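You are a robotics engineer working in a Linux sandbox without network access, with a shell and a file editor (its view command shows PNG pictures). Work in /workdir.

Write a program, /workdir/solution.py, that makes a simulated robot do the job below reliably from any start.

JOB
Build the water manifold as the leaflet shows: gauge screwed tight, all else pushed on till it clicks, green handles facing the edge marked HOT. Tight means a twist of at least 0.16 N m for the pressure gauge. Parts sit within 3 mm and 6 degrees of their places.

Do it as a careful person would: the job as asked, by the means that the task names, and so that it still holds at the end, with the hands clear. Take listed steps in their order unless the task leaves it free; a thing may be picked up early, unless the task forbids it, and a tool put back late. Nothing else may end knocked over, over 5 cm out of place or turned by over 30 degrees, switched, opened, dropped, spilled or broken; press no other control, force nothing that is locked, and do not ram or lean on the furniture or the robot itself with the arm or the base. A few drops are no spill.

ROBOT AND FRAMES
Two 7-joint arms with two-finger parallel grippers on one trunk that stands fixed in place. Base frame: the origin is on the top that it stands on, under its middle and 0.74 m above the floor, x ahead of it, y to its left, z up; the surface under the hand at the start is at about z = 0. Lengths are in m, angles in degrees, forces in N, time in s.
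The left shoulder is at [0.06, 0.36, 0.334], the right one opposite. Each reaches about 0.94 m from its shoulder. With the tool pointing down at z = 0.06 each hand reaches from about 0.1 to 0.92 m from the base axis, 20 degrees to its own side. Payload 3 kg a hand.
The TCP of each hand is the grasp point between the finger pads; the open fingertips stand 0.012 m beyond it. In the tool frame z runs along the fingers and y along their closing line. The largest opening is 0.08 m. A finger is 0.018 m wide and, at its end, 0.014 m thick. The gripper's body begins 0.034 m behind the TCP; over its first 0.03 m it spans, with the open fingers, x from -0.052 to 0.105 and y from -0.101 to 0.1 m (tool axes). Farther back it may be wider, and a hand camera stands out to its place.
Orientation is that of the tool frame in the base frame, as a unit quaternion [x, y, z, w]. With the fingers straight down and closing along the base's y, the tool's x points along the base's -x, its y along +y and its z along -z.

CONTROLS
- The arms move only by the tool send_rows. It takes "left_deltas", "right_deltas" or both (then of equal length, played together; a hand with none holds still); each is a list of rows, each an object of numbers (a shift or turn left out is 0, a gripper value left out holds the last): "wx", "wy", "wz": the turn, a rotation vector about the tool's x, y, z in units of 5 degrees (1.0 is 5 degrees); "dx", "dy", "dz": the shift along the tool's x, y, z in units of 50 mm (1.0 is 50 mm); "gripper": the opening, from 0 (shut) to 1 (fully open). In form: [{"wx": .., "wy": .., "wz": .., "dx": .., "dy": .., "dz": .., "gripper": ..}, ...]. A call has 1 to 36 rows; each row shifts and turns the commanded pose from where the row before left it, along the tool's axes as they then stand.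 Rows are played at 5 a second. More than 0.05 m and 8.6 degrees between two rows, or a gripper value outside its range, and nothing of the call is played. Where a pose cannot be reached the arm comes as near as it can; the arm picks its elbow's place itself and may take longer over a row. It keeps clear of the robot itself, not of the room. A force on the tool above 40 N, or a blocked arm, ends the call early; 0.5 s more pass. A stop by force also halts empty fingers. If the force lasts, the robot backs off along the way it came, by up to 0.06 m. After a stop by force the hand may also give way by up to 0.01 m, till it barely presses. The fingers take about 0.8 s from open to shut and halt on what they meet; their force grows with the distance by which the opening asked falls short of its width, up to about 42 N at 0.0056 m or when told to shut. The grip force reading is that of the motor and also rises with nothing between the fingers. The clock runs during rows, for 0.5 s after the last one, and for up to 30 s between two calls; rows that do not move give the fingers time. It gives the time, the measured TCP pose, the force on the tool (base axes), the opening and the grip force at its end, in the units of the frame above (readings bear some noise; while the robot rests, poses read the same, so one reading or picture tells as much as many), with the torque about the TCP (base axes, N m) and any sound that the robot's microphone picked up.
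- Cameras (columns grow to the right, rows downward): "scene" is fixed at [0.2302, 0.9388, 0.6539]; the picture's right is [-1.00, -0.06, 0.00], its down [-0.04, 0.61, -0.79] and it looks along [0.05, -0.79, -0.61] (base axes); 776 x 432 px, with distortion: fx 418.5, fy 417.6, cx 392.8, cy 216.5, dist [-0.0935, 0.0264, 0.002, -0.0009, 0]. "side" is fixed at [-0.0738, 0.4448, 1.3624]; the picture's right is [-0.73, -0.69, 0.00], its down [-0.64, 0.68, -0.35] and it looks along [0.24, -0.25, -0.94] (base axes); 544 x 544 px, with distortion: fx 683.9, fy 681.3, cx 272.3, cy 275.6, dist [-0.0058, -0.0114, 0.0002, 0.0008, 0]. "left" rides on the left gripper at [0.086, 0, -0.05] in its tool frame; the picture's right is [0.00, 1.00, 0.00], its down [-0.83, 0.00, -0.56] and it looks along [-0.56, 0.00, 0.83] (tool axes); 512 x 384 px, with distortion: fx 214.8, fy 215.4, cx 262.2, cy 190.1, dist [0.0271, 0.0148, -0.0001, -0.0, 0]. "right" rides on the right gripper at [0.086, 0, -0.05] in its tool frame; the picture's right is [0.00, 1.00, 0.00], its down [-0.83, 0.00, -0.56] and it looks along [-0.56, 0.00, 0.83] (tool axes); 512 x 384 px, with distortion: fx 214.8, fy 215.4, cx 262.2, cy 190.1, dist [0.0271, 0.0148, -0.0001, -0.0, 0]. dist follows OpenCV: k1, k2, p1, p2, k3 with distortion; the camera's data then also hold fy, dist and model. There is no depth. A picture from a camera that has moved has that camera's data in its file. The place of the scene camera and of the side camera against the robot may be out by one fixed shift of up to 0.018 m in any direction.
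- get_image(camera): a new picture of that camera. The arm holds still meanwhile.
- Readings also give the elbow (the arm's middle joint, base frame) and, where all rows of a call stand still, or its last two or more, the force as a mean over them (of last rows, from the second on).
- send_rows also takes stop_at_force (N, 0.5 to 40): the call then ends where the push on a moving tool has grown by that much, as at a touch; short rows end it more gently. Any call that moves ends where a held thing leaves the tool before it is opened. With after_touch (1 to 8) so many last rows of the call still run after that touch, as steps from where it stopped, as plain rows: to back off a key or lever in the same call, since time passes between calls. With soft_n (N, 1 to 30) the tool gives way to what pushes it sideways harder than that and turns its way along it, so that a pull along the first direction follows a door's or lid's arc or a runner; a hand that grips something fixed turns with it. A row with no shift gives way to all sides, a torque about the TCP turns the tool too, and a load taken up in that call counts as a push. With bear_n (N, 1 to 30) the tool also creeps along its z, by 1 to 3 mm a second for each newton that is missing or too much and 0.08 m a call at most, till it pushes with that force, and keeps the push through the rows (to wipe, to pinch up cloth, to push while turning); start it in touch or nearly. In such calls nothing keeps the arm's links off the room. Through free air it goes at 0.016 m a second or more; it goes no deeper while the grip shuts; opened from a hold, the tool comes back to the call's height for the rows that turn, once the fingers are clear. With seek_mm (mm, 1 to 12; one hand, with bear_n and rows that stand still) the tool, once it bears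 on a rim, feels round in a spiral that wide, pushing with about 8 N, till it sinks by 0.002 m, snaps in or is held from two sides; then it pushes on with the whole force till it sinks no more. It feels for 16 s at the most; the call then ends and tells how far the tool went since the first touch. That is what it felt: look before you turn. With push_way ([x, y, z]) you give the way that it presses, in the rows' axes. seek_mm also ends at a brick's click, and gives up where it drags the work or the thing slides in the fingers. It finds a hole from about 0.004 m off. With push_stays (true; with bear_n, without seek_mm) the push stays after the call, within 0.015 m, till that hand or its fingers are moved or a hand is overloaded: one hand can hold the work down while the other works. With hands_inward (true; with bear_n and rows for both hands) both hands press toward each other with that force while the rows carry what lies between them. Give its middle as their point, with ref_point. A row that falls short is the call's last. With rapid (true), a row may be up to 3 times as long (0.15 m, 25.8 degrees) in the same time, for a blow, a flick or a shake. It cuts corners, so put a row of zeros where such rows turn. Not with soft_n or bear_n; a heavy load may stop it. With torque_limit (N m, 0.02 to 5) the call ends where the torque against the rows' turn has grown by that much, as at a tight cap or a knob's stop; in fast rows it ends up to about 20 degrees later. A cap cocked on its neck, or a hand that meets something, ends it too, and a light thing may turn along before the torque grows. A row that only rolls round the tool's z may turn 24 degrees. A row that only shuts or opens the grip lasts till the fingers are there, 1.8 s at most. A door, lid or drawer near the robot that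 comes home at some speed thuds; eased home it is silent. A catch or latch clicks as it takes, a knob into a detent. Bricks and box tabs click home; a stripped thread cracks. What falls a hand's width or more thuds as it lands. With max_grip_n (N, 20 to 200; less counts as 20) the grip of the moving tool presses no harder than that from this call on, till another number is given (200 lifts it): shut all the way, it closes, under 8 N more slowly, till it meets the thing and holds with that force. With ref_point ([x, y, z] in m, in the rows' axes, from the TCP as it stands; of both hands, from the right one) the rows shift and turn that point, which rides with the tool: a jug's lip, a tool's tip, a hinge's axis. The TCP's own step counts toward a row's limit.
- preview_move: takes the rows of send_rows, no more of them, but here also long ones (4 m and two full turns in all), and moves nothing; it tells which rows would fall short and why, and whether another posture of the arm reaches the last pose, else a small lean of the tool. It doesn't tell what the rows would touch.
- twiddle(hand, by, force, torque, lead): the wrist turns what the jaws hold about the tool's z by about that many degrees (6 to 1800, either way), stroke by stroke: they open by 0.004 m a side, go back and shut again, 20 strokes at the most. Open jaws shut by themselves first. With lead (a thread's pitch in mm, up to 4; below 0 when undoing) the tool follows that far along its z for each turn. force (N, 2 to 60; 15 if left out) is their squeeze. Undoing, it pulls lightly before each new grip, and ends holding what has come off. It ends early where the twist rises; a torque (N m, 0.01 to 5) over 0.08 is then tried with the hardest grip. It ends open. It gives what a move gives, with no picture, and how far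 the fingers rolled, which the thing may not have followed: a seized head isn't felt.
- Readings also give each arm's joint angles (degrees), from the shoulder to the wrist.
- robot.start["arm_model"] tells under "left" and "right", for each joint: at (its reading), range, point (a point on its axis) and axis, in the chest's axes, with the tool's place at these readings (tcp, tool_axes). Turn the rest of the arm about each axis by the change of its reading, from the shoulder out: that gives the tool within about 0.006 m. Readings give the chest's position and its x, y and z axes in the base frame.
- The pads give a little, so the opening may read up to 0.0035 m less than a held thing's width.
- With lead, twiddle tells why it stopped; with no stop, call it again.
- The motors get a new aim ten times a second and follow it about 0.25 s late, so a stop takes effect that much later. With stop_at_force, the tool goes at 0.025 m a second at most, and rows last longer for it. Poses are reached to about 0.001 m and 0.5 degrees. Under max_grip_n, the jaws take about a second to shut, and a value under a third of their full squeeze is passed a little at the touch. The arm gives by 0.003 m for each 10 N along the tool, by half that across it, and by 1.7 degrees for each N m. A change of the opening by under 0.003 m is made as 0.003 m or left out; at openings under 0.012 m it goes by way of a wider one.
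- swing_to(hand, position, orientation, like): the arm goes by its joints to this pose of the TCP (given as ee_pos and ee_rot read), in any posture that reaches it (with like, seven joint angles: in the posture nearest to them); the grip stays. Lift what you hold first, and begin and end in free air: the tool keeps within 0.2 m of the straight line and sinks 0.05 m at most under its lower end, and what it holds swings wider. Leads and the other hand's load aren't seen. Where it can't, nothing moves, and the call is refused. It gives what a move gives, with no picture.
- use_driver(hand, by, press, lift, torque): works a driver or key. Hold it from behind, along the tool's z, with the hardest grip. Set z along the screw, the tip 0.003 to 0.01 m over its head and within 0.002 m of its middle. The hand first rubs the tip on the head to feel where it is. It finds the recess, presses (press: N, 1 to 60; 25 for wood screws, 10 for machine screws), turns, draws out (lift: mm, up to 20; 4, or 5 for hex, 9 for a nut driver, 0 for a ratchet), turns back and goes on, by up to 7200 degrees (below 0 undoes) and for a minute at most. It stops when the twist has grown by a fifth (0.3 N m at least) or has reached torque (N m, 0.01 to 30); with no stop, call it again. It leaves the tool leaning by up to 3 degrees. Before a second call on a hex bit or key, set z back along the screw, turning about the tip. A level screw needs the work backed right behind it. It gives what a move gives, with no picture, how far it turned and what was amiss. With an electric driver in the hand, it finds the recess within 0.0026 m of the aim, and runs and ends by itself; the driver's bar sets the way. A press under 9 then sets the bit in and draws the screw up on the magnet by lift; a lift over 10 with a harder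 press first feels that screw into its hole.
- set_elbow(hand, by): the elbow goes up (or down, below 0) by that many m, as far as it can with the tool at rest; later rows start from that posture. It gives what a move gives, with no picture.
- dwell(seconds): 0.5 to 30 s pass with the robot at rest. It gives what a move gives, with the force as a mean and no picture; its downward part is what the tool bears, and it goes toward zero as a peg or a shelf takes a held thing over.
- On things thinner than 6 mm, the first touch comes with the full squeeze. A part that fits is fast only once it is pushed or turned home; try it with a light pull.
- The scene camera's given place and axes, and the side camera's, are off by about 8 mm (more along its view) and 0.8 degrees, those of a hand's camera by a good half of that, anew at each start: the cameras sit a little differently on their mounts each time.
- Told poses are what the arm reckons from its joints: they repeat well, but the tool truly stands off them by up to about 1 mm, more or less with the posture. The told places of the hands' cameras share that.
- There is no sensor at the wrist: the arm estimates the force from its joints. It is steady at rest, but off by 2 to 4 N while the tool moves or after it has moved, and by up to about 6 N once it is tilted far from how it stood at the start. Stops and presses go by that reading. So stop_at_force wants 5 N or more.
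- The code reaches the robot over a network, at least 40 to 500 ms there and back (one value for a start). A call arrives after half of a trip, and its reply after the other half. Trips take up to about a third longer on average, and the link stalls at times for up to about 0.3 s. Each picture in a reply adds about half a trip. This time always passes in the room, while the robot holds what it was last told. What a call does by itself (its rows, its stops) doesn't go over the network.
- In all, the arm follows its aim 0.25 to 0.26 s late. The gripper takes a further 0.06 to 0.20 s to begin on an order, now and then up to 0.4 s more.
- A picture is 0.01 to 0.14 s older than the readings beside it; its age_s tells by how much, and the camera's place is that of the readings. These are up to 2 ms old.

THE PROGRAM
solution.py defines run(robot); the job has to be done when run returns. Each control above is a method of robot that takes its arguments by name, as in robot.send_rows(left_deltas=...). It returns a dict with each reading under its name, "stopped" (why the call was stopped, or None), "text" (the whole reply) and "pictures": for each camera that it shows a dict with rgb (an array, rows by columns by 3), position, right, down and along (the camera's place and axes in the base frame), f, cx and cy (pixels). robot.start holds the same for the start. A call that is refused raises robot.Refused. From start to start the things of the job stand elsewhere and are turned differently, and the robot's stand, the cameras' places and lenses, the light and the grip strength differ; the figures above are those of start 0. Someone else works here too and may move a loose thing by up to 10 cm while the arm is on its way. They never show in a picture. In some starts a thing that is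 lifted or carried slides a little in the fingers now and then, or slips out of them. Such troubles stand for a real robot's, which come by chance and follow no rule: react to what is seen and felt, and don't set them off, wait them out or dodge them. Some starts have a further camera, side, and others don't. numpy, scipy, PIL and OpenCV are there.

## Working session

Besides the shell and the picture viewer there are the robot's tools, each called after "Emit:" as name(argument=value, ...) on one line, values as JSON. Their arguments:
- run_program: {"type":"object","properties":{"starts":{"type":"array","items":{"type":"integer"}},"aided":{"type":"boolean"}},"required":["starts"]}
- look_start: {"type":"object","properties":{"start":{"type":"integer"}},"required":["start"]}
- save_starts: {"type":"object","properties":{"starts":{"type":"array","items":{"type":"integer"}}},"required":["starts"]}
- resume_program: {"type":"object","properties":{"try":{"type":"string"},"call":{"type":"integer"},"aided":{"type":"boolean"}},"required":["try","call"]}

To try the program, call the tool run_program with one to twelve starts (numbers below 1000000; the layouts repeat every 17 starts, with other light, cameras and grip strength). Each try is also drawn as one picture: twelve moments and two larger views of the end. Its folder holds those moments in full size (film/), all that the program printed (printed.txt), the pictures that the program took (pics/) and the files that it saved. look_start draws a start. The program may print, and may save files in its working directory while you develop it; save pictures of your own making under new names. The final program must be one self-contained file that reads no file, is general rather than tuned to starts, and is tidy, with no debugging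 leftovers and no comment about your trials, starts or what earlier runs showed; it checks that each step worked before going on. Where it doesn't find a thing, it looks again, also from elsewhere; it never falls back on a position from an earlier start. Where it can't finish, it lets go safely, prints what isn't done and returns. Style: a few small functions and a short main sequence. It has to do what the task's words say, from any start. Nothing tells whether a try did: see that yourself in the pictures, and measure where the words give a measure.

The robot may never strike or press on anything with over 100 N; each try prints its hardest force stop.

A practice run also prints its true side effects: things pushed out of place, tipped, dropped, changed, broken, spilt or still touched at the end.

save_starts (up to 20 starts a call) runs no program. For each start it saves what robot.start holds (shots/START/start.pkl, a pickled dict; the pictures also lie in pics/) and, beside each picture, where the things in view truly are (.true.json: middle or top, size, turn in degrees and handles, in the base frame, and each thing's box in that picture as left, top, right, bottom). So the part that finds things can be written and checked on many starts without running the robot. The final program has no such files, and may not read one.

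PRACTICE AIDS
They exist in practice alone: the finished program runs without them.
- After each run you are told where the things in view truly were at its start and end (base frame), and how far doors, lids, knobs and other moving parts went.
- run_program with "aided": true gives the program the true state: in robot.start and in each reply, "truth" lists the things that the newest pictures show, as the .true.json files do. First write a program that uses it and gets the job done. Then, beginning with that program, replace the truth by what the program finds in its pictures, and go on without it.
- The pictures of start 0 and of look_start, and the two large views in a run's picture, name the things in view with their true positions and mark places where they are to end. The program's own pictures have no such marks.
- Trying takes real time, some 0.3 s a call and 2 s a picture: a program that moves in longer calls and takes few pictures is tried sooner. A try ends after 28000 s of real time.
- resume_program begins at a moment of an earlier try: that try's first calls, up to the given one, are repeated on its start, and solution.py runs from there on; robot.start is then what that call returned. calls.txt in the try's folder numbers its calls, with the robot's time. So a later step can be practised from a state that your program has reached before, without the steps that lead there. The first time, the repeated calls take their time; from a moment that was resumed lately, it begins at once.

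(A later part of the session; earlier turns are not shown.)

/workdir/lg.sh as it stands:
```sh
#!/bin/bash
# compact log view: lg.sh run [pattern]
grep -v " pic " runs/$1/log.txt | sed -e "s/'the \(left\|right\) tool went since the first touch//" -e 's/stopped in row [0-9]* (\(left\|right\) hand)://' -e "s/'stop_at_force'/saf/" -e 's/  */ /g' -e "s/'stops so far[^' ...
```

```bash
cd /workdir; ./lg.sh 051_start7 . 170 | grep -vE "^## (OFF|frames|shift|TREE|odd)" | awk '/hover gauge/{f=1} f' | head -34; ls runs/051_start7/pics/*.png | sed -n 18,40p | xargs -n1 basename | tr '\n' ' '
```

```text
## hover gauge 0.563 [ 0.37 -0.194 0.008] | est [ 370.2 -193.9 8. ] 90.0
61 send l t114 [ 369.7 -193.8 100.9] F [-0.1 0.7 0.1] w 0.066 0.0 
62 send l {saf: 12} t118 [ 369.9 -194.4 45.9] F [ 0. -0.9 -0.6] w 0.066 0.0 
63 send l g0.00 t120 [ 369.9 -194.2 45.9] F [-0.5 -0.6 -0.5] w 0.0492 36.2 
64 send l {saf: 12} t122 [ 370. -194. 101.3] F [-0.1 1.2 -1.8] w 0.0152 0.2 [' the held thing left the tool']
## TROUBLE the gauge slipped out of the left hand 
## rough gauge 0.402 [ 0.37 -0.287 0.01 ] 180.0
## rough gauge 0.357 [ 0.273 -0.04 0.032] 93.506
## found gauge 0.147 mid [320.3 -22.8 25. ] axis [-0.03 -1. 0. ] x [ 0.02 -0. -1. ]
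## found gauge 0.117 mid [301.8 -87.4 61.1] axis [ 0.17 -0.98 0.05] x [ 0.01 -0.05 -1. ]
## rough gauge 0.345 [ 0.293 -0.032 0.046] 59.659
## rough gauge 0.338 [ 0.275 -0.044 0.044] 88.874
## rough gauge 0.309 [ 0.266 -0.034 0.03 ] 63.961
## rough gauge 0.21 [ 0.305 -0.043 0.089] 45.673
## rough gauge 0.187 [0.252 0.484 0.04 ] 92.053
## rough gauge 0.175 [0.242 0.469 0.038] 86.176
## rough gauge 0.155 [0.267 0.485 0.029] 113.678
## rough gauge 0.138 [0.25 0.452 0.042] 96.226
## rough gauge 0.137 [0.389 0.485 0.027] 108.526
## rough gauge 0.135 [0.277 0.483 0.028] 113.959
## rough gauge 0.449 [ 0.406 -0.366 0.01 ] 180.0
## found gauge 0.301 mid [ 407.8 -367.9 10. ] axis [ 0. 0. -1.] x [-1. 0. -0.]
## found gauge 0.137 mid [ 392.2 -368.1 28.4] axis [-0.94 -0.03 -0.34] x [ 0.34 0.02 -0.94]
## found gauge 0.132 mid [ 397.4 -392.2 21.6] axis [-0.43 -0.89 -0.13] x [ 0.06 0.11 -0.99]
## found gauge 0.129 mid [ 396.2 -348.6 28.9] axis [-0.58 0.81 0.02] x [-0.01 0.02 -1. ]
128 send r g0.83 t345 [ 396.7 -391.3 96.9] F [-0.6 2.4 1.5] w 0.066 0.0 
## hover gauge 0.303 [ 0.408 -0.368 0.046] | est [ 407.1 -368.1 46.4] 270.0
133 send r t353 [ 407.8 -368.2 108.5] F [-2. 0.6 0.6] w 0.066 0.0 
134 send r {saf: 12} t357 [ 406.6 -368.6 38.1] F [-2.6 0.8 1.5] w 0.066 0.1 
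135 send r g0.00 t358 [ 406.6 -368.7 38.3] F [-2.8 0.3 2. ] w 0.0172 35.6 
136 send r {saf: 12} t362 [ 406.6 -368.9 108.5] F [-3.2 2.2 -0.6] w 0.0172 36.1 
## load gauge 
## put down [ 0.517 -0.221 0.025] 90.0
143 send r {saf: 12} t376 [ 509.8 -224.4 35. ] F [-1.1 3.3 -1. ] w 0.0172 35.3 
057_left.png 060_left.png 062_left.png 065_left.png 070_left.png 076_left.png 084_left.png 088_left.png 093_left.png 101_left.png 105_left.png 110_left.png 116_left.png 120_left.png 124_left.png 131_left.png 134_left.png 136_left.png 142_right.png 144_right.png 146_right.png 149_right.png 152_right.png 
```

```bash
cd /workdir && ls && wc -l src/*.py && ./lg.sh 051_start7 . 170 | grep -vE "^## (OFF|frames|shift|TREE|odd)" | tail -70
```

```text
ba.py
bf.py
cal.pkl
cal5.pkl
cm.py
dev.py
dr.py
dry.py
dump.py
e1.py
e10.py
e11.py
e12.py
e2.py
e20.py
e21.py
e3.py
e4.py
e5.py
e6.py
e7.py
e8.py
e9.py
ed.py
endfit.py
endpics.py
ev.py
fake.py
final_v10.py
final_v11.py
final_v9.py
geo.py
handles.pkl
hd.py
hd2.py
hook1.py
hovers.pkl
hv.py
hv2.py
hv3.py
hv4.py
ih.py
ih10.py
ih2.py
ih3.py
ih4.py
ih5.py
ih6.py
ih7.py
ih8.py
ih9.py
inhand.pkl
inhand5.pkl
kin.py
kin2.py
kinpart.py
leaf.pkl
leafpics.pkl
lf.py
lg.sh
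log.txt
maps2d.pkl
mk.sh
mkfinal.py
mont.py
o1.txt
o2.txt
ov.py
p1.py
p1.txt
p2.py
p2.txt
p3.py
p4.py
p5.py
p5lib.py
p6.py
p7.py
p8.py
p9.py
pics
plib.py
runs
short.py
shots
slides.py
solution.py
src
src_v1
src_v10
src_v11
src_v2
src_v3
src_v4
src_v5
src_v6
src_v7
src_v8
src_v9
start0
sticks.pkl
sv.py
t.py
t1.txt
t10.py
t11.py
t12.py
t13.py
t14.py
t15.py
t16.py
t17.py
t18.py
t19.py
t2.py
t2.txt
t20.py
t21.py
t22.py
t23.py
t24.py
t25.py
t26.py
t27.py
t28.py
t29.py
t3.py
t4.py
t5.py
t6.py
t7.py
t8.py
t9.py
tb.py
tb2.py
tplan.py
tt.py
v
x1.py
x2.py
x3.py
x4.py
x5.py
   23 src/00_head.py
  105 src/10_kin.py
  111 src/20_body.py
  266 src/30_sight.py
  284 src/35_parts.py
  216 src/40_arm.py
  232 src/50_bench.py
  242 src/60_plan.py
  259 src/70_work.py
   83 src/80_main.py
   55 src/90_log.py
 1876 total
128 send r g0.83 t345 [ 396.7 -391.3 96.9] F [-0.6 2.4 1.5] w 0.066 0.0 
## hover gauge 0.303 [ 0.408 -0.368 0.046] | est [ 407.1 -368.1 46.4] 270.0
133 send r t353 [ 407.8 -368.2 108.5] F [-2. 0.6 0.6] w 0.066 0.0 
134 send r {saf: 12} t357 [ 406.6 -368.6 38.1] F [-2.6 0.8 1.5] w 0.066 0.1 
135 send r g0.00 t358 [ 406.6 -368.7 38.3] F [-2.8 0.3 2. ] w 0.0172 35.6 
136 send r {saf: 12} t362 [ 406.6 -368.9 108.5] F [-3.2 2.2 -0.6] w 0.0172 36.1 
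## load gauge 
## put down [ 0.517 -0.221 0.025] 90.0
143 send r {saf: 12} t376 [ 509.8 -224.4 35. ] F [-1.1 3.3 -1. ] w 0.0172 35.3 
144 send r {saf: 6} t378 [ 510.1 -224.5 24.3] F [-1.5 1.6 1.1] w 0.0172 36.0 [' FORCE']
145 send r g0.83 t380 [ 510. -224.7 24.2] F [-1.6 2.3 0.7] w 0.0656 0.0 
146 send r {saf: 24} t384 [ 509.5 -225.2 93.9] F [-0.6 1.8 1.1] w 0.0656 0.1 
## rough gauge 0.275 [ 0.26 -0.161 0.087] 59.397
## found gauge 0.181 mid [ 262.4 -101.3 64.2] axis [-0.83 0.52 0.21] x [-0.17 0.12 -0.98]
## found gauge 0.135 mid [ 292.9 -152.2 28.2] axis [ 0.21 0.95 -0.22] x [-0.04 -0.21 -0.98]
## found gauge 0.094 mid [ 213.4 -190.7 10. ] axis [ 0. 0. -1.] x [-1. 0. -0.]
## rough gauge 0.274 [ 0.483 -0.232 0.025] 90.0
## found gauge 0.266 mid [ 483.1 -231.6 23.9] axis [-0.94 -0.34 0. ] x [-0. -0. -1.]
## found gauge 0.14 mid [ 525.6 -216. 25. ] axis [0.94 0.34 0. ] x [ 0. -0. -1.]
## found gauge 0.119 mid [ 480.2 -214.1 29.4] axis [-0.97 0.22 0.15] x [-0.14 0.04 -0.99]
## found gauge 0.116 mid [ 501.1 -223. 10. ] axis [ 0. 0. -1.] x [-1. 0. -0.]
180 send r g0.83 t507 [ 473.9 -257.7 111.9] F [0. 0.8 0.3] w 0.0656 0.1 
## hover gauge 0.175 [ 0.517 -0.219 0.024] | est [ 515.9 -218.8 23.9] -66.2
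## TROUBLE the gauge is not where it was 
## rough gauge 0.265 [ 0.483 -0.232 0.025] 90.0
## found gauge 0.268 mid [ 483.1 -231.7 24. ] axis [-0.94 -0.34 -0. ] x [ 0. 0. -1.]
## found gauge 0.14 mid [ 525.4 -215.8 25. ] axis [0.94 0.35 0. ] x [-0. 0. -1.]
## found gauge 0.132 mid [ 479.2 -220.1 25. ] axis [-1. 0.04 0. ] x [ 0. 0.01 -1. ]
## found gauge 0.115 mid [ 501. -222.6 10. ] axis [ 0. 0. -1.] x [-1. 0. -0.]
206 send r g0.83 t608 [ 473.4 -257.1 111.6] F [0.3 2.5 0.2] w 0.0656 0.1 
## hover gauge 0.171 [ 0.517 -0.219 0.024] | est [ 516. -219. 24.1] 110.0
## TROUBLE the gauge is not where it was 
## rough gauge 0.265 [ 0.483 -0.232 0.025] 90.0
## found gauge 0.264 mid [ 482.8 -231.7 25. ] axis [-0.94 -0.34 0. ] x [ 0. -0. -1.]
## found gauge 0.134 mid [ 524.6 -216.2 25. ] axis [0.94 0.34 0. ] x [-0. 0. -1.]
## found gauge 0.12 mid [ 480.1 -219.4 25. ] axis [-1. 0.07 -0. ] x [ 0. 0.01 -1. ]
## found gauge 0.115 mid [ 495.1 -249.4 25. ] axis [-0.51 -0.86 0. ] x [-0. 0. -1.]
231 send r g0.83 t706 [ 473.3 -257.7 111.6] F [ 0.9 -0.2 1.5] w 0.0656 0.0 
## hover gauge 0.171 [ 0.517 -0.219 0.025] | est [ 513.8 -220. 25. ] 20.3
## TROUBLE the gauge is not where it was 
## rough gauge 0.293 [ 0.257 -0.159 0.088] 61.734
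## found gauge 0.149 mid [283.2 -96.3 86.6] axis [-0.07 0.72 0.69] x [ 0.11 0.69 -0.72]
## found gauge 0.136 mid [ 296.2 -153.1 28.3] axis [ 0.15 0.96 -0.23] x [-0.04 -0.22 -0.97]
## found gauge 0.133 mid [ 196.4 -193.1 31.8] axis [-1. -0.01 -0. ] x [ 0. 0. -1.]
## found gauge 0.101 mid [ 204.2 -179.7 21.7] axis [-0.75 0.66 -0.1 ] x [ 0.07 -0.06 -1. ]
## rough gauge 0.269 [ 0.483 -0.232 0.025] 90.0
## found gauge 0.255 mid [ 482.5 -231.8 25. ] axis [-0.94 -0.34 0. ] x [ 0. -0. -1.]
## found gauge 0.136 mid [ 525.1 -216.3 25. ] axis [0.94 0.34 0. ] x [-0. 0. -1.]
## found gauge 0.121 mid [ 479.5 -218.2 25. ] axis [-0.99 0.11 0. ] x [ 0. 0.01 -1. ]
## found gauge 0.116 mid [ 501. -223. 10.] axis [ 0. 0. -1.] x [-1. 0. -0.]
270 send r g0.83 t843 [ 473.4 -257.6 112.1] F [0.8 1.2 1.4] w 0.0656 0.0 
## hover gauge 0.165 [ 0.517 -0.219 0.025] | est [ 513.7 -219.5 25. ] 20.7
## TROUBLE the gauge is not where it was 
## rough gauge 0.268 [ 0.483 -0.232 0.025] 90.0
## found gauge 0.267 mid [ 483.1 -231.9 24.1] axis [-0.94 -0.35 -0. ] x [ 0. 0. -1.]
## found gauge 0.142 mid [ 526.3 -216. 25. ] axis [ 0.94 0.33 -0. ] x [ 0. -0. -1.]
## found gauge 0.125 mid [ 479.9 -219. 25. ] axis [-1. 0.08 0. ] x [ 0. 0.01 -1. ]
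## found gauge 0.111 mid [ 499. -223.1 10. ] axis [ 0. 0. -1.] x [-1. 0. -0.]
296 send r g0.83 t937 [ 473.3 -257.3 111.9] F [0.8 3.2 0.4] w 0.0656 0.1 
## hover gauge 0.171 [ 0.517 -0.219 0.024] | est [ 515.8 -219.3 24.1] 113.5
## TROUBLE the gauge is not where it was 
## rough gauge 0.267 [ 0.483 -0.232 0.025] 90.0
## found gauge 0.265 mid [ 482.8 -231.6 25. ] axis [-0.94 -0.34 -0. ] x [ 0. -0. -1.]
## found gauge 0.145 mid [ 525.8 -215.9 25. ] axis [0.95 0.33 0. ] x [ 0. -0. -1.]
## found gauge 0.131 mid [ 479.2 -219.6 25. ] axis [-1. 0.06 -0. ] x [ 0. 0.01 -1. ]
## found gauge 0.115 mid [ 500.3 -222.4 10. ] axis [ 0. 0. -1.] x [-1. 0. -0.]
321 send r g0.83 t1028 [ 473.8 -256.7 111.6] F [ 0.1 2. -0.6] w 0.0656 0.0 
## hover gauge 0.173 [ 0.517 -0.219 0.025] | est [ 514.2 -219.6 25. ] 20.4
## TROUBLE the gauge is not where it was 
cpu 486
```

```bash
cd /workdir && cat src/00_head.py src/30_sight.py src/35_parts.py
```

```text
"""Builds the water manifold of the leaflet with two arms and their hand cameras."""
import copy
import itertools
from contextlib import suppress
from dataclasses import dataclass
from functools import partial

import cv2
import numpy as np
from numpy.linalg import inv as inverse, norm
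from scipy import ndimage
from scipy.optimize import least_squares
from scipy.spatial.transform import Rotation as Rot


class Trouble(Exception):
    """A step did not work; it may be tried again."""


class NoWay(Trouble):
    """An arm cannot get to a posture."""



# ---------------------------------------------------------------- pictures

WHITE, DARK, COPPER, BRASS, GREEN, RED, BLUE, COLOURED = range(8)
FINGER_OUTLINE = [(.01, -.001, .013), (.01, .016, .013), (.011, -.001, -.01), (.011, .019, -.01),
                  (.013, .008, -.034), (.013, .032, -.034)]


def ramp(values, low, high):
    return np.clip((values - low) / (high - low), 0, 1)


def grey_of(rgb, white, widths):
    """The colour of the picture's grey parts, mostly the table, narrowed down from a first guess."""
    pixels = rgb[::4, ::4].reshape(-1, 3)
    for width in widths:
        tint = pixels / white
        off = np.ptp(tint, axis=1) / tint.mean(1)
        white = np.median(pixels[off <= max(width, np.quantile(off, 0.02))], 0)
    return white


def balanced(rgb, casts):
    """The picture scaled so that grey reads (1, 1, 1). Its colour cast is added to those of its camera so far."""
    rgb = rgb.astype(np.float32) + 1
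    casts.append(unit(grey_of(rgb, np.ones(3), (0.45, 0.3, 0.2, 0.1, 0.1))))
    cast = np.median(casts, 0)
    return (rgb / cast / norm(grey_of(rgb, cast, [0.08]))).astype(np.float32)


def colour_maps(rgb):
    """How well each pixel shows each of the colours, from 0 to 1."""
    hue, strength, light = cv2.split(cv2.cvtColor(cv2.GaussianBlur(rgb, (0, 0), 0.6), cv2.COLOR_RGB2HSV))

    def tone(middle, flat, zero, weak, strong):
        return ramp(np.abs((hue - middle + 180) % 360 - 180), zero, flat) * ramp(strength, weak, strong)

    plain = ramp(strength, 0.45, 0.2)
    return np.stack([plain * ramp(light, 1.05, 1.35), ramp(light, 1.0, 0.6) * ramp(strength, 0.6, 0.35),
                     tone(21, 4, 10, 0.35, 0.52), tone(40, 6, 12, 0.43, 0.53), tone(125, 35, 60, 0.1, 0.25),
                     tone(2, 8, 15, 0.3, 0.55), tone(222, 20, 35, 0.2, 0.45), 1 - plain], -1)


class Picture:
    """A picture of a hand camera, with the hand as it then stood."""

    def __init__(self, data, arm):
        self.arm, self.tool, self.opening = arm, arm.tool, arm.opening
        self.covers = Part(arm.load.kind, arm.tool @ arm.load.frame).solids() if arm.load else []
        self.told = pose(data["position"], np.transpose([data["right"], data["down"], data["along"]]))
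        self.focal = np.array([data["f"], data.get("fy", data["f"])])
        self.middle = np.array([data["cx"], data["cy"]])
        self.lens = np.array(data.get("dist", [0.0] * 5), float)
        self.rgb = balanced(data["rgb"], arm.casts)
        self.colours = colour_maps(self.rgb)
        self.shades = cv2.GaussianBlur(np.log(self.rgb + 0.15), (0, 0), 0.7)

    @property
    def camera(self):
        error = self.arm.mount_error
        return self.told @ pose(error[:3], Rot.from_rotvec(error[3:]).as_matrix())

    def of_load(self):
        """The same picture in the tool's frame, with the load as a thing to look at."""
        picture = copy.copy(self)
        picture.told, picture.tool, picture.covers = inverse(self.tool) @ self.told, np.eye(4), []
        return picture

    def without(self, solids):
        """The same picture with these solids covered up."""
        picture = copy.copy(self)
        picture.covers = self.covers + solids
        return picture

    def project(self, points):
        camera = self.camera
        local = (points - camera[:3, 3]) @ camera[:3, :3]
        flat = local[..., :2] / np.maximum(local[..., 2:], 1e-4)
        square = np.minimum(dot(flat, flat), 4)
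        k1, k2, p1, p2, k3 = self.lens
        skew = 2 * flat * (flat @ [[p2], [p1]]) + square * [p2, p1]
        return (flat * (1 + square * (k1 + square * (k2 + square * k3))) + skew) * self.focal + self.middle

    def rays(self, pixels):
        flat = cv2.undistortPoints(((pixels - self.middle) / self.focal)[:, None], np.eye(3), self.lens)[:, 0]
        return unit(np.c_[flat, np.ones(len(flat))] @ self.camera[:3, :3].T)

    def open_view(self):
        """1 for the pixels that neither the hand nor anything that is covered up hides, else 0."""
        mask = np.ones(self.rgb.shape[:2], np.float32)
        mask[:2] = mask[-2:] = mask[:, :2] = mask[:, -2:] = 0
        finger = np.array([(x * wide, self.opening / 2 + y, z) for x in (-1, 1) for wide, y, z in FINGER_OUTLINE])
        blocks = [placed(self.tool, finger[corners] * [1, side, 1]) for side in (-1, 1)
                  for corners in ([0, 1, 2, 3, 6, 7, 8, 9], [2, 3, 4, 5, 8, 9, 10, 11])]
        for block in blocks + [solid.corners() for solid in self.covers]:
            if (placed(inverse(self.told), block)[:, 2] < 0.01).any():
                continue
            pixels = np.clip(self.project(block), -2000, 2000)
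            cv2.fillConvexPoly(mask, cv2.convexHull(pixels.astype(np.int32)), 0)
        mask[int(self.project(placed(self.tool, [0.02, 0, -0.03]))[1]):] = 0
        return mask

    def shows(self, point, radius, slant):
        """Whether the point lies in open view, with this much round it, at most so many degrees off straight below."""
        return (angle_between(self.camera[:3, 3] - point, UP) < slant
                and self.sample(self.open_view(), grid(level(point), radius, radius / 2)).min() == 1)

    def sample(self, image, points):
        """The image's values where a grid of points (rows, columns, 3) falls."""
        pixels = self.project(points).astype(np.float32)
        return cv2.remap(image, pixels[..., 0], pixels[..., 1], cv2.INTER_LINEAR)


def grid(frame, half, spacing):
    """Points spread over the frame's x-y plane."""
    x, y = (np.arange(-round(h / spacing), round(h / spacing) + 1) * spacing for h in np.broadcast_to(half, 2))
    return frame[:3, 3] + x[:, None, None] * frame[:3, 0] + y[:, None] * frame[:3, 1]


def mean_view(pictures, image_of, points):
    """An image of each picture, laid on the grid of points and averaged over the pictures that see them."""
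    seen = [p.sample(p.open_view(), points) for p in pictures]
    total = sum(p.sample(image_of(p), points) * s for p, s in zip(pictures, seen))
    return total / np.maximum(sum(seen, np.zeros(points.shape[:2], np.float32)), 1)


def peak(values, points):
    return points[np.unravel_index(values.argmax(), values.shape)], values.max()


# ---------------------------------------------------------------- the board

# The board's frame lies under its middle; its -x points to the edge marked HOT. Ports count from 1.
BAR_X = {"hot": -0.048, "cold": 0.048}
PORT_TOP, CLAMP_Y = 0.079, 0.116
PLATE = (0.11, 0.2, 0.018)  # half sides, and height
WORK_AREA = (np.array([0.36, 0.15, 0.0]), (0.34, 0.55))  # middle and half sides
TABLE_AREA = (np.array([0.36, 0.15, 0.0]), (0.45, 0.65))


def port(bar, number):
    return np.array([BAR_X[bar], 0.058 * (3.5 - number), PORT_TOP])


SPIGOTS = np.array([port(bar, n) for bar in BAR_X for n in range(1, 7) if (bar, n) != ("cold", 6)])


def find_board(pictures):
    """The board's rough frame: two copper bars, with red clamps on the hot one and blue on the cold one."""
    spacing = 0.003
    points = grid(level(WORK_AREA[0] + 0.048 * UP), WORK_AREA[1], spacing)
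    marks = {COPPER: [(x, y, weight) for x, weight in ((-.048, 1), (.048, 1), (0, -1), (-.09, -.5), (.09, -.5))
                      for y in np.linspace(-.17, .17, 18)] + [(x, y, -2) for x in (-.048, .048) for y in (-.2, .2)],
             RED: [(BAR_X["hot"], y, 8) for y in (-CLAMP_Y, CLAMP_Y)],
             BLUE: [(BAR_X["cold"], y, 8) for y in (-CLAMP_Y, CLAMP_Y)]}
    maps = {c: np.pad(ndimage.gaussian_filter(mean_view(pictures, lambda p: p.colours[..., c], points), 1), 80)
            for c in marks}
    found = []
    for yaw in range(-180, 180, 2):
        score = 0
        for colour, spots in marks.items():
            offsets = np.round(np.array(spots)[:, :2] @ turn(UP, yaw)[:2, :2].T / spacing).astype(int) + 80
            for (i, j), spot in zip(offsets, spots):
                score = score + spot[2] * maps[colour][i:i + points.shape[0], j:j + points.shape[1]]
        centre, best = peak(score, points)
        found.append((best, yaw, centre * FLAT))
    best, yaw, centre = max(found, key=lambda f: f[0])
    if best < 25:
        raise Trouble("the board is not in sight")
    return pose(centre, turn(UP, yaw))


def spigot_response(picture, points, spacing):
    """How well each point of a grid is the middle of a spigot's dark end."""
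    radius, blur = 0.0064, max(0.0005, spacing)
    away = norm(grid(np.eye(4), radius + 3 * blur, spacing), axis=-1) - radius
    ring = away * np.exp(-0.5 * (away / blur) ** 2)
    ring = np.where(ring > 0, ring / ring[ring > 0].sum(), -ring / ring[ring < 0].sum())
    return cv2.filter2D(picture.sample(picture.rgb @ np.float32([1, 0, -0.7]), points), -1, ring)


def spigots_seen(picture, board, slack):
    """(spigot, pixel) for each spigot in the picture, searched as one pattern first and then one by one."""
    spots = [(spigot, at) for spigot, at in zip(SPIGOTS, placed(board, SPIGOTS)) if picture.shows(at, 0.008, 55)]
    if not spots:
        return []
    offsets = grid(np.eye(4), slack + 0.009, 0.001)
    together = sum(ndimage.maximum_filter(spigot_response(picture, at + offsets, 0.001), 5) for _, at in spots)
    shift = peak(ndimage.gaussian_filter(together, 1)[9:-9, 9:-9], offsets[9:-9, 9:-9])[0]
    seen = []
    for spigot, at in spots:
        points = grid(level(at + shift), 0.013, 0.0002)
        middle, response = peak(spigot_response(picture, points, 0.0002)[42:-42, 42:-42], points[42:-42, 42:-42])
        if response > 0.06:
            seen.append((spigot, picture.project(middle)))
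    return seen


def calibrate(arm, pictures, board, yaw_doubt=1.0):
    """Fits how the arm's camera sits on its mount, and the board's frame, to the spigots in the pictures."""
    def frame(values):
        arm.mount_error = values[:6]
        return board @ pose([*values[6:8], 0], turn(UP, np.degrees(values[8])))

    def misses(values, sights, stray):
        trial = frame(values)
        pixels = np.concatenate([(p.project(placed(trial, spigots)) - seen).ravel() for p, spigots, seen in sights])
        return np.r_[stray * np.arctan(pixels / stray), values[:6] / 0.01, values[8] / yaw_doubt]

    values = np.r_[arm.mount_error, 0, 0, 0]
    for slack in (0.024, 0.012, 0.002):
        sights = [(p, spigots_seen(p, frame(values), slack)) for p in pictures]
        sights = [(p, *map(np.array, zip(*seen))) for p, seen in sights if len(seen) >= 3]
        if not sights:
            raise Trouble("the %s camera does not see the spigots" % arm.hand)
        fit = least_squares(misses, values, args=(sights, slack * 400), x_scale=1e-3)
        values = fit.x
    if len(fit.fun) < 40 or np.median(np.abs(fit.fun)) > 0.6:
        raise Trouble("the %s camera's pictures do not fit the board" % arm.hand)
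    return frame(values)


# ---------------------------------------------------------------- the leaflet's stand

LEAFLET_WIDTH, LEAFLET_HEIGHT, LEAFLET_LEAN = 0.42, 0.31, 30


def crossings(a, b):
    """Points in space where the rays of like features in two pictures meet."""
    sift = cv2.SIFT_create(contrastThreshold=0.02)
    (spots_a, marks_a), (spots_b, marks_b) = (
        sift.detectAndCompute(np.clip(p.rgb.mean(2) * 128, 0, 255).astype(np.uint8), p.open_view().astype(np.uint8))
        for p in (a, b))
    pairs = cv2.BFMatcher(crossCheck=True).match(marks_a, marks_b)
    rays_a = a.rays(np.array([spots_a[pair.queryIdx].pt for pair in pairs]))
    rays_b = b.rays(np.array([spots_b[pair.trainIdx].pt for pair in pairs]))
    across, baseline = np.cross(rays_a, rays_b), b.camera[:3, 3] - a.camera[:3, 3]
    points = a.camera[:3, 3] + rays_a * dot(np.cross(baseline, rays_b), across) / dot(across, across)
    return points[np.abs(unit(across) @ baseline) < 0.005]


def find_leaflet(row, pictures):
    """The leaning leaflet and the stand behind it, as a box: its plane from a row of pictures, its ends from all."""
    points = np.vstack([crossings(a, b) for a, b in zip(row, row[1:])])
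    points = points[(points[:, 2] > 0) & (points[:, 2] < 0.28)]
    planes = []
    for yaw in np.arange(-90, 90, 0.25):
        axes = turn(UP, yaw) @ turn([0, 1, 0], LEAFLET_LEAN)
        alike = np.exp(-(np.subtract.outer(points @ axes[:, 0], points @ axes[:, 0]) / 0.003) ** 2)
        planes.append((alike.sum(1).max(), points[alike[alike.sum(1).argmax()] > 0.3], axes))
    _, printed, axes = max(planes, key=lambda plane: plane[0])
    if len(printed) < 30:
        raise Trouble("the leaflet is not in sight")
    foot = np.median(printed @ axes, 0) @ axes.T
    foot -= axes[:, 2] * foot[2] / axes[2, 2]
    shifts, half = np.linspace(-0.4, 0.4, 401), round(LEAFLET_WIDTH / 0.004)
    strip = grid(pose(foot + 0.06 * axes[:, 2], axes[:, [2, 1, 0]]), (0.07, 0.4), 0.002)
    sheet = mean_view(pictures, lambda p: p.shades[..., 1], strip)
    lower_edge = ramp(np.abs(ndimage.gaussian_filter(sheet, 1, order=(2, 0))[:18]).max(0), 0.01, 0.03)
    sides = ramp(np.median(np.abs(ndimage.gaussian_filter(sheet, 1.5, order=(0, 1))[12:]), 0), 0, 0.02)
    covered = (np.abs(np.subtract.outer(shifts, (printed - foot) @ axes[:, 1])) < LEAFLET_WIDTH / 2).mean(1)
    fits = ndimage.uniform_filter1d(lower_edge, 2 * half) + covered + 0.1 * np.roll(sides, half) * np.roll(sides, -half)
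    foot += axes[:, 1] * shifts[fits.argmax()]
    centre = foot + axes @ [0.06, 0, LEAFLET_HEIGHT / 2]
    return Box(centre, axes, (0.064, LEAFLET_WIDTH / 2 + 0.008, LEAFLET_HEIGHT / 2))


# ---------------------------------------------------------------- the parts

@dataclass(eq=False)
class Kind:
    """A kind of part. Its frame lies at its foot, with z along it and x toward the handle, if it has one."""
    name: str
    outline: list  # from the foot's middle to the top's: (radius, height, colour of the surface that ends there)
    body: tuple  # where it is widest and is held: (radius, from height, to height, colour)
    grips: tuple  # heights at which it is taken, the securest first
    other_grips: tuple = ()  # heights at which it may also be taken where it lies
    tilts: tuple = (0, 90, 180)  # in which it can rest
    stands_at: float = 0.0  # the height of its foot in its rack
    handle: Box = None

    def __post_init__(self):
        self.radius, self.length = max(r for r, _, _ in self.outline), self.outline[-1][1]
        self.rims, self.flanks = [], []
        ends = [np.array([r, 0.0, z]) for r, z, _ in [(0, 0, None)] + self.outline]
< truncated lines 309-312 >
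...        if colour is None:
                continue
            for end, inward, j in ((ends[k], way, k - 1), (ends[k + 1], -way, k + 1)):
                if end[0]:
                    beyond = faces[j][1] * (faces[j][2] == colour)
                    for spin in np.linspace(0, 360, 8 + int(end[0] / 0.0012), endpoint=False):
                        vectors = np.array([end, [0, 1, 0], inward, normal, beyond]) @ turn(UP, spin).T
                        self.rims.append(np.r_[vectors.ravel(), colour])
            count = int((ends[k + 1] - ends[k])[2] / 0.005)
            self.flanks += [(*(ends[k] + t * way)[::2], colour) for t in (np.arange(count) + 0.5) / count]
        radius, low, high, _ = self.body
        self.core = np.array([(0, 0, z, min(z, self.length - z, next(r for r, top, _ in self.outline if top >= z)))
                              for z in np.linspace(0.005, self.length - 0.005, 8)])
        self.balls = list(self.core) + [(*(radius - 0.005) * turn(UP, spin)[:2, 0], z, 0.005)
                                        for z in (low + 0.005, high - 0.005) for spin in range(0, 360, 45)]
        if self.handle:
            self.balls += [(*(self.handle.centre + z * UP), 0.006) for z in (-0.01, 0, 0.01)]
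            for normal, beyond in ((a, b) for a in SIX_WAYS for b in SIX_WAYS if a @ b == 0):
                along = np.cross(normal, beyond)
                for t in np.linspace(-0.7, 0.7, 6) if along[2] else [0]:
                    point = self.handle.centre + (normal + beyond + t * along) * self.handle.half
                    self.rims.append(np.r_[point, along, -2 * beyond * self.handle.half, normal, beyond, GREEN])
        self.rims, self.flanks, self.balls = map(np.array, (self.rims, self.flanks, self.balls))

    def at_rest(self, tilt, yaw, height):
        """Its frame where it rests at a tilt, with the point at this height of its axis over the origin."""
        axes = turn(UP, yaw) @ turn([0, 1, 0], tilt)
        lowest = min(z * axes[2, 2] - r * np.sin(np.radians(tilt)) for r, z, _ in self.outline)
        return pose(-height * axes[:, 2] * FLAT - lowest * UP, axes)

    def edges(self, eyes):
        """Its edges for each eye (n, 3) in its frame: points, steps across their faces, colours, which are seen."""
        rims = np.broadcast_to(self.rims, (len(eyes),) + self.rims.shape)
        point, along, inward, normal, beyond = (rims[..., k:k + 3] for k in range(0, 15, 3))
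        sight = unit(eyes[:, None] - point)
        seen = (dot(normal, sight) > 0.1) & (dot(beyond, sight) <= 0)
        across = np.cross(along, sight)
        across *= dot(across, inward) / (dot(across, across) + 1e-9)

        radius, height, colour = np.tile(self.flanks, (2, 1)).T[..., None]
        side = np.repeat([1, -1], len(self.flanks))[:, None]
        away = norm(eyes[:, None, :2], axis=-1, keepdims=True) + 1e-9
        toward, ratio = eyes[:, None] * FLAT / away, np.minimum(radius / away, 1)
        out = ratio * toward + side * np.sqrt(1 - ratio ** 2) * np.cross(UP, toward)
        point = np.concatenate([point, radius * out + height * UP], 1)
        seen = np.concatenate([seen, ratio < 0.5], 1)[..., 0] & ~self.hides(point, eyes[:, None] - point)
        colours = np.r_[self.rims[:, 15], colour[:, 0]].astype(int)
        return point, np.concatenate([across, -2 * radius * out], 1), colours, seen

    def hides(self, points, ways):
        radius, low, high, _ = self.body
        limits = np.sort((np.array([low + 0.001, high - 0.001]) - points[..., 2:]) / (ways[..., 2:] + 1e-9), -1)
        first, last = np.maximum(limits[..., :1], 0), limits[..., 1:]
        nearest = np.clip(-dot(points[..., :2], ways[..., :2]) / dot(ways[..., :2], ways[..., :2]), first, last)
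        return (first < last)[..., 0] & (norm((points + nearest * ways)[..., :2], axis=-1) < radius - 0.0015)


COLLAR = [(.008, 0, None), (.012, 0, DARK), (.013, .0035, DARK)]
GAUGE = Kind("gauge", [(.006, 0, BRASS), (.006, .0265, BRASS), (.025, .0265, DARK), (.025, .0464, DARK),
                       (.023, .0464, None), (0, .0464, WHITE)], (.025, .0265, .0464, WHITE), (0.038,),
             tilts=(0, 54, 90, 180), stands_at=0.008)
STOP = Kind("end stop", COLLAR + [(.013, .026, BRASS), (.0095, .03, BRASS), (0, .03, BRASS)], (.013, 0, .026, BRASS),
            (0.016, 0.02))
VALVE = Kind("valve", COLLAR + [(.013, .0565, BRASS), (.012, .06, WHITE), (.008, .06, WHITE), (0, .06, COLOURED)],
             (.013, 0, .06, BRASS), (0.04, 0.048), other_grips=(0.058, 0.0625, 0.005, 0.03),
             handle=Box(np.array([.022, 0, .031]), np.eye(3), np.array([.0025, .004, .015])))
ARRESTOR = Kind("arrestor", COLLAR + [(.013, .02, BRASS), (.011, .02, BRASS), (.011, .096, COPPER),
                                      (.006, .106, COPPER), (0, .106, COPPER)], (.011, 0, .096, COPPER), (0.087,),
                other_grips=(0.07, 0.05, 0.012), tilts=(0, 91))
STUBS = BLUE_STUB, RED_STUB = tuple(
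    Kind(name, [(.0064, 0, DARK), (.008, 0, colour), (.008, .1, colour), (.0064, .1, colour), (0, .1, DARK)],
         (.008, 0, .1, colour), (0.085,), other_grips=(0.015, 0.068, 0.032, 0.05), tilts=(0, 90))
    for name, colour in (("blue stub", BLUE), ("red stub", RED)))
KINDS = (GAUGE, VALVE, ARRESTOR, BLUE_STUB, RED_STUB, STOP)


@dataclass(eq=False)
class Part:
    kind: Kind
    frame: np.ndarray

    @property
    def foot(self):
        return self.frame[:3, 3]

    @property
    def middle(self):
        return placed(self.frame, np.mean(self.kind.body[1:3]) * UP)

    @property
    def tilt(self):
        return angle_between(self.frame[:3, 2], UP)

    @property
    def on_end(self):
        return abs(self.frame[2, 2]) > 0.999

    @property
    def aslant(self):
        """Of a load: whether it lies other than flat between the pads."""
        return abs(self.frame[1, 2]) > 0.1

    def settled(self):
        """The part as it would rest on the table, if it nearly does so."""
        axis, height = self.frame[:3, 2], np.mean(self.kind.body[1:3])
        for tilt in self.kind.tilts:
            middle = placed(self.kind.at_rest(tilt, 0, height), height * UP) + self.middle * FLAT
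            if 0.1 < abs(tilt - self.tilt) < 12 and norm(middle - self.middle) < 0.003:
                axes = turn(np.cross(UP, axis), tilt - self.tilt) @ self.frame[:3, :3]
                return Part(self.kind, pose(middle - height * axes[:, 2], axes))
        return self

    def in_hand(self, tool):
        """The part with its frame in the tool's. A stub's ends are alike, and the far one counts as its foot."""
        frame = inverse(tool) @ self.frame
        if self.kind in STUBS and norm(frame[:3, 3]) < 0.4 * self.kind.length:
            frame = frame @ pose(self.kind.length * UP, turn([1, 0, 0], 180))
        return Part(self.kind, frame)

    def solids(self):
        (radius, low, _, _), handle, axes = self.kind.body, self.kind.handle, self.frame[:3, :3]
        solids = [Rod(placed(self.frame, low * UP), axes[:, 2], radius, self.kind.length - low)]
        solids += [Rod(self.foot, axes[:, 2], self.kind.outline[0][0], low)] if low else []
        return solids + ([Box(placed(self.frame, handle.centre), axes, handle.half)] if handle else [])

    def balls(self):
        return carried(self.kind.balls, self.frame[None])[0]


def likeness(kind, frames, pictures, blur=0.0, lenient=0.0):
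    """How well the pictures show the kind's edges at each of the frames (n, 4, 4), from 0 to 1."""
    total, weight = np.zeros(len(frames)), np.zeros(len(frames))
    for picture in pictures:
        view = picture.open_view()
        middles = frames[:, :3, 3] + frames[:, :3, 2] * kind.length * 0.7
        inside = np.flatnonzero(picture.sample(view, middles[None])[0] > 0.5)
        if not len(inside):
            continue
        axes, feet = frames[inside, :3, :3], frames[inside, None, :3, 3]
        eyes = ((picture.camera[:3, 3] - feet) @ axes)[:, 0]
        point, inward, colour, seen = kind.edges(eyes)
        pixel = norm(eyes[:, None] - point, axis=-1, keepdims=True) / picture.focal[0]
        width = norm(inward, axis=-1, keepdims=True) + 1e-9
        edge, step = (picture.project((point + s * inward / width * pixel) @ axes.swapaxes(1, 2) + feet)
                      for s in (0, 1))
        near = np.maximum(1.3, blur / pixel)
        deep = np.maximum(near, np.minimum(3, width / pixel / 2))

        def across(image, reach):
            return [cv2.remap(image, (edge + s * reach * (step - edge)).astype(np.float32), None, cv2.INTER_LINEAR)
                    for s in (1, -1)]

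        seen &= np.minimum(*across(view, deep)) > 0.5
        contrast = norm(np.subtract(*across(picture.shades, near)), axis=-1)
        member, member_out = (values[:, np.arange(len(colour)), colour] for values in across(picture.colours, deep))
        fits = (lenient + (1 - lenient) * member * (1 - 0.85 * member_out)) * contrast / (contrast + 0.25)
        counts = seen * (ramp(width / pixel, -1, 3) / pixel)[..., 0]
        total[inside] += (fits * counts).sum(1)
        weight[inside] += counts.sum(1) + 0.03 * (1 / pixel[..., 0]).sum(1)
    return total / np.maximum(weight, 1e-9)


def refine(kind, frame, pictures, pivot, spread, rounds=7, lenient=0.0):
    """The frame that fits best near the given one, and its likeness.

    It may shift (m) along and turn (degrees) about the axes of the pivot frame, by about the six values of spread.
    """
    rng = np.random.default_rng(0)
    middle, width = np.zeros(6), np.array(spread, float)
    count = 40 * np.count_nonzero(spread)
    for blur in np.geomspace(max(spread[:3]) / 2, 0.0003, rounds):
        trials = middle + width * rng.normal(size=(count, 6))
        trials[0] = middle
        best = trials[np.argsort(-likeness(kind, varied(frame, pivot, trials), pictures, blur, lenient))[:count // 8]]
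        middle, width = best.mean(0), 0.35 * width + 0.7 * best.std(0)
    found = varied(frame, pivot, middle[None])
    return found[0], likeness(kind, found, pictures)[0]


def varied(frame, pivot, changes):
    moves = np.tile(np.eye(4), (len(changes), 1, 1))
    moves[:, :3, 3], moves[:, :3, :3] = changes[:, :3], Rot.from_rotvec(changes[:, 3:], degrees=True).as_matrix()
    return pivot @ moves @ inverse(pivot) @ frame


def likely_frames(kind, tilt, pictures, points, where=True):
    """Frames of the kind resting at a tilt on each point of a grid that has its colour."""
    height = kind.length * (0.3 if tilt else 0.8)
    colour = int(min(kind.flanks, key=lambda flank: abs(flank[1] - height))[2]) if tilt else kind.body[3]
    rests = np.array([kind.at_rest(tilt, yaw, height) for yaw in (range(0, 360, 20) if tilt % 180 else [0])])
    shown = mean_view(pictures, lambda p: cv2.dilate(p.colours[..., colour], np.ones((5, 5))),
                      points + placed(rests[0], height * UP))
    spots = points[where & (shown > 0.4)]
    frames = np.tile(rests, (len(spots), 1, 1))
    frames[:, :3, 3] += np.repeat(spots, len(rests), 0)
    return frames


def turned_to_handle(kind, frame, pictures):
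    """The frame, spun about its z till its x points to the middle of the green handle."""
    if not kind.handle:
        return frame
    spins = np.arange(-180, 180, 2)
    frames = varied(frame, frame, np.outer(spins, [0, 0, 0, 0, 0, 1]))
    spots = kind.handle.centre + np.outer(np.linspace(-0.014, 0.014, 8), UP)
    green = np.zeros(len(spins))
    for picture in pictures:
        eyes = ((picture.camera[:3, 3] - frame[:3, 3]) @ frames[:, :3, :3])[:, None]
        shown = picture.sample(picture.colours[..., GREEN], spots @ frames[:, :3, :3].swapaxes(1, 2) + frame[:3, 3])
        green += ((shown - 0.1) * ~kind.hides(spots, eyes - spots)).mean(1) / (eyes ** 2).sum((1, 2))
    best = spins[ndimage.gaussian_filter1d(green, 3, mode="wrap").argmax()]
    away = (spins - best + 180) % 360 - 180
    weights = np.maximum(green - 0.3 * green.max(), 0) * (np.abs(away) < 25) + 1e-9
    return frame @ level(np.zeros(3), best + np.average(away, weights=weights))


def fitted_to(kind, frame, pictures):
    """The part that fits best near a rough frame, and its likeness. One that stands on end stays on end."""
    on_end = Part(kind, frame).on_end
    spread = np.array([.002, .002, 0, 0, 0, 0] if on_end else [.002, .002, .003, 7, 7, 0])
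    for scale in (1,) if on_end else (1, 0.5):
        frame = turned_to_handle(kind, frame, pictures)
        frame, score = refine(kind, frame, pictures, pose(Part(kind, frame).middle, frame[:3, :3]), scale * spread, 5)
    return Part(kind, turned_to_handle(kind, frame, pictures)).settled(), score


def parts_seen(kind, frames, pictures, count):
    """(part, likeness) for the frames that look most like the kind and differ from each other, best first."""
    batches = [frames[k:k + 500] for k in range(0, len(frames), 500)]
    scores = np.concatenate([[]] + [likeness(kind, batch, pictures, 0.002) for batch in batches])
    found = []
    while len(found) < count and scores.max(initial=0) > 0.1:
        frame = frames[scores.argmax()]
        found.append(fitted_to(kind, frame, pictures))
        close = norm(frames[:, :3, 3] - frame[:3, 3], axis=1) < 1.6 * kind.radius
        scores[close & (frames[:, :3, 2] @ frame[:3, 2] > 0.85)] = 0
    return sorted(found, key=lambda pair: -pair[1])


def spotted(part, picture):
    """The part's frame and likeness in a close picture; it may have been shifted or turned a little on the table."""
    shifts = grid(np.eye(4), 0.009, 0.0015).reshape(-1, 3)
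    fits = likeness(part.kind, np.array([shifted(part.frame, by) for by in shifts]), [picture], 0.001, 0.2)
    by = shifts[(fits - 4 * norm(shifts, axis=1)).argmax()]
    reach, spin = (0.002, 7) if 25 < part.tilt < 168 else (0.001, 7 * bool(part.kind.handle))
    return refine(part.kind, shifted(part.frame, by), [picture], level(part.middle + by), [reach, reach, 0, 0, 0, spin],
                  lenient=0.5 * part.on_end)


def shift_of(load, picture):
    """A load's new frame if it has slid down or swung between the fingers by more than can be misjudged, else None."""
    down, along = picture.tool[:3, :3].T @ -UP, load.frame[:3, 2]
    way = np.sign(along @ down) * along if abs(along @ down) > 0.7 else down
    may_swing = load.kind is ARRESTOR and load.tilt < 168
    slide, swing = np.meshgrid(np.arange(-0.0035, 0.028, 0.001), np.arange(-30, 31, 1.5) if may_swing else [0.0])
    frames = np.array([pose(np.zeros(3), turn([0, 1, 0], degrees)) @ shifted(load.frame, length * way)
                       for length, degrees in zip(slide.flat, swing.flat)])
    fits = likeness(load.kind, frames, [picture.of_load()], 0.001, 0.4).reshape(slide.shape)
    doubt = 0.8 * np.abs(slide) + np.abs(swing) / 1500
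    best = (ndimage.gaussian_filter(fits, 0.7) - doubt).argmax()
    note("shift", load.kind.name, slide.flat[best] * 1e3, swing.flat[best], fits.flat[best])
    return frames[best] if slide.flat[best] > 0.003 or abs(swing.flat[best]) > 3 else None
```

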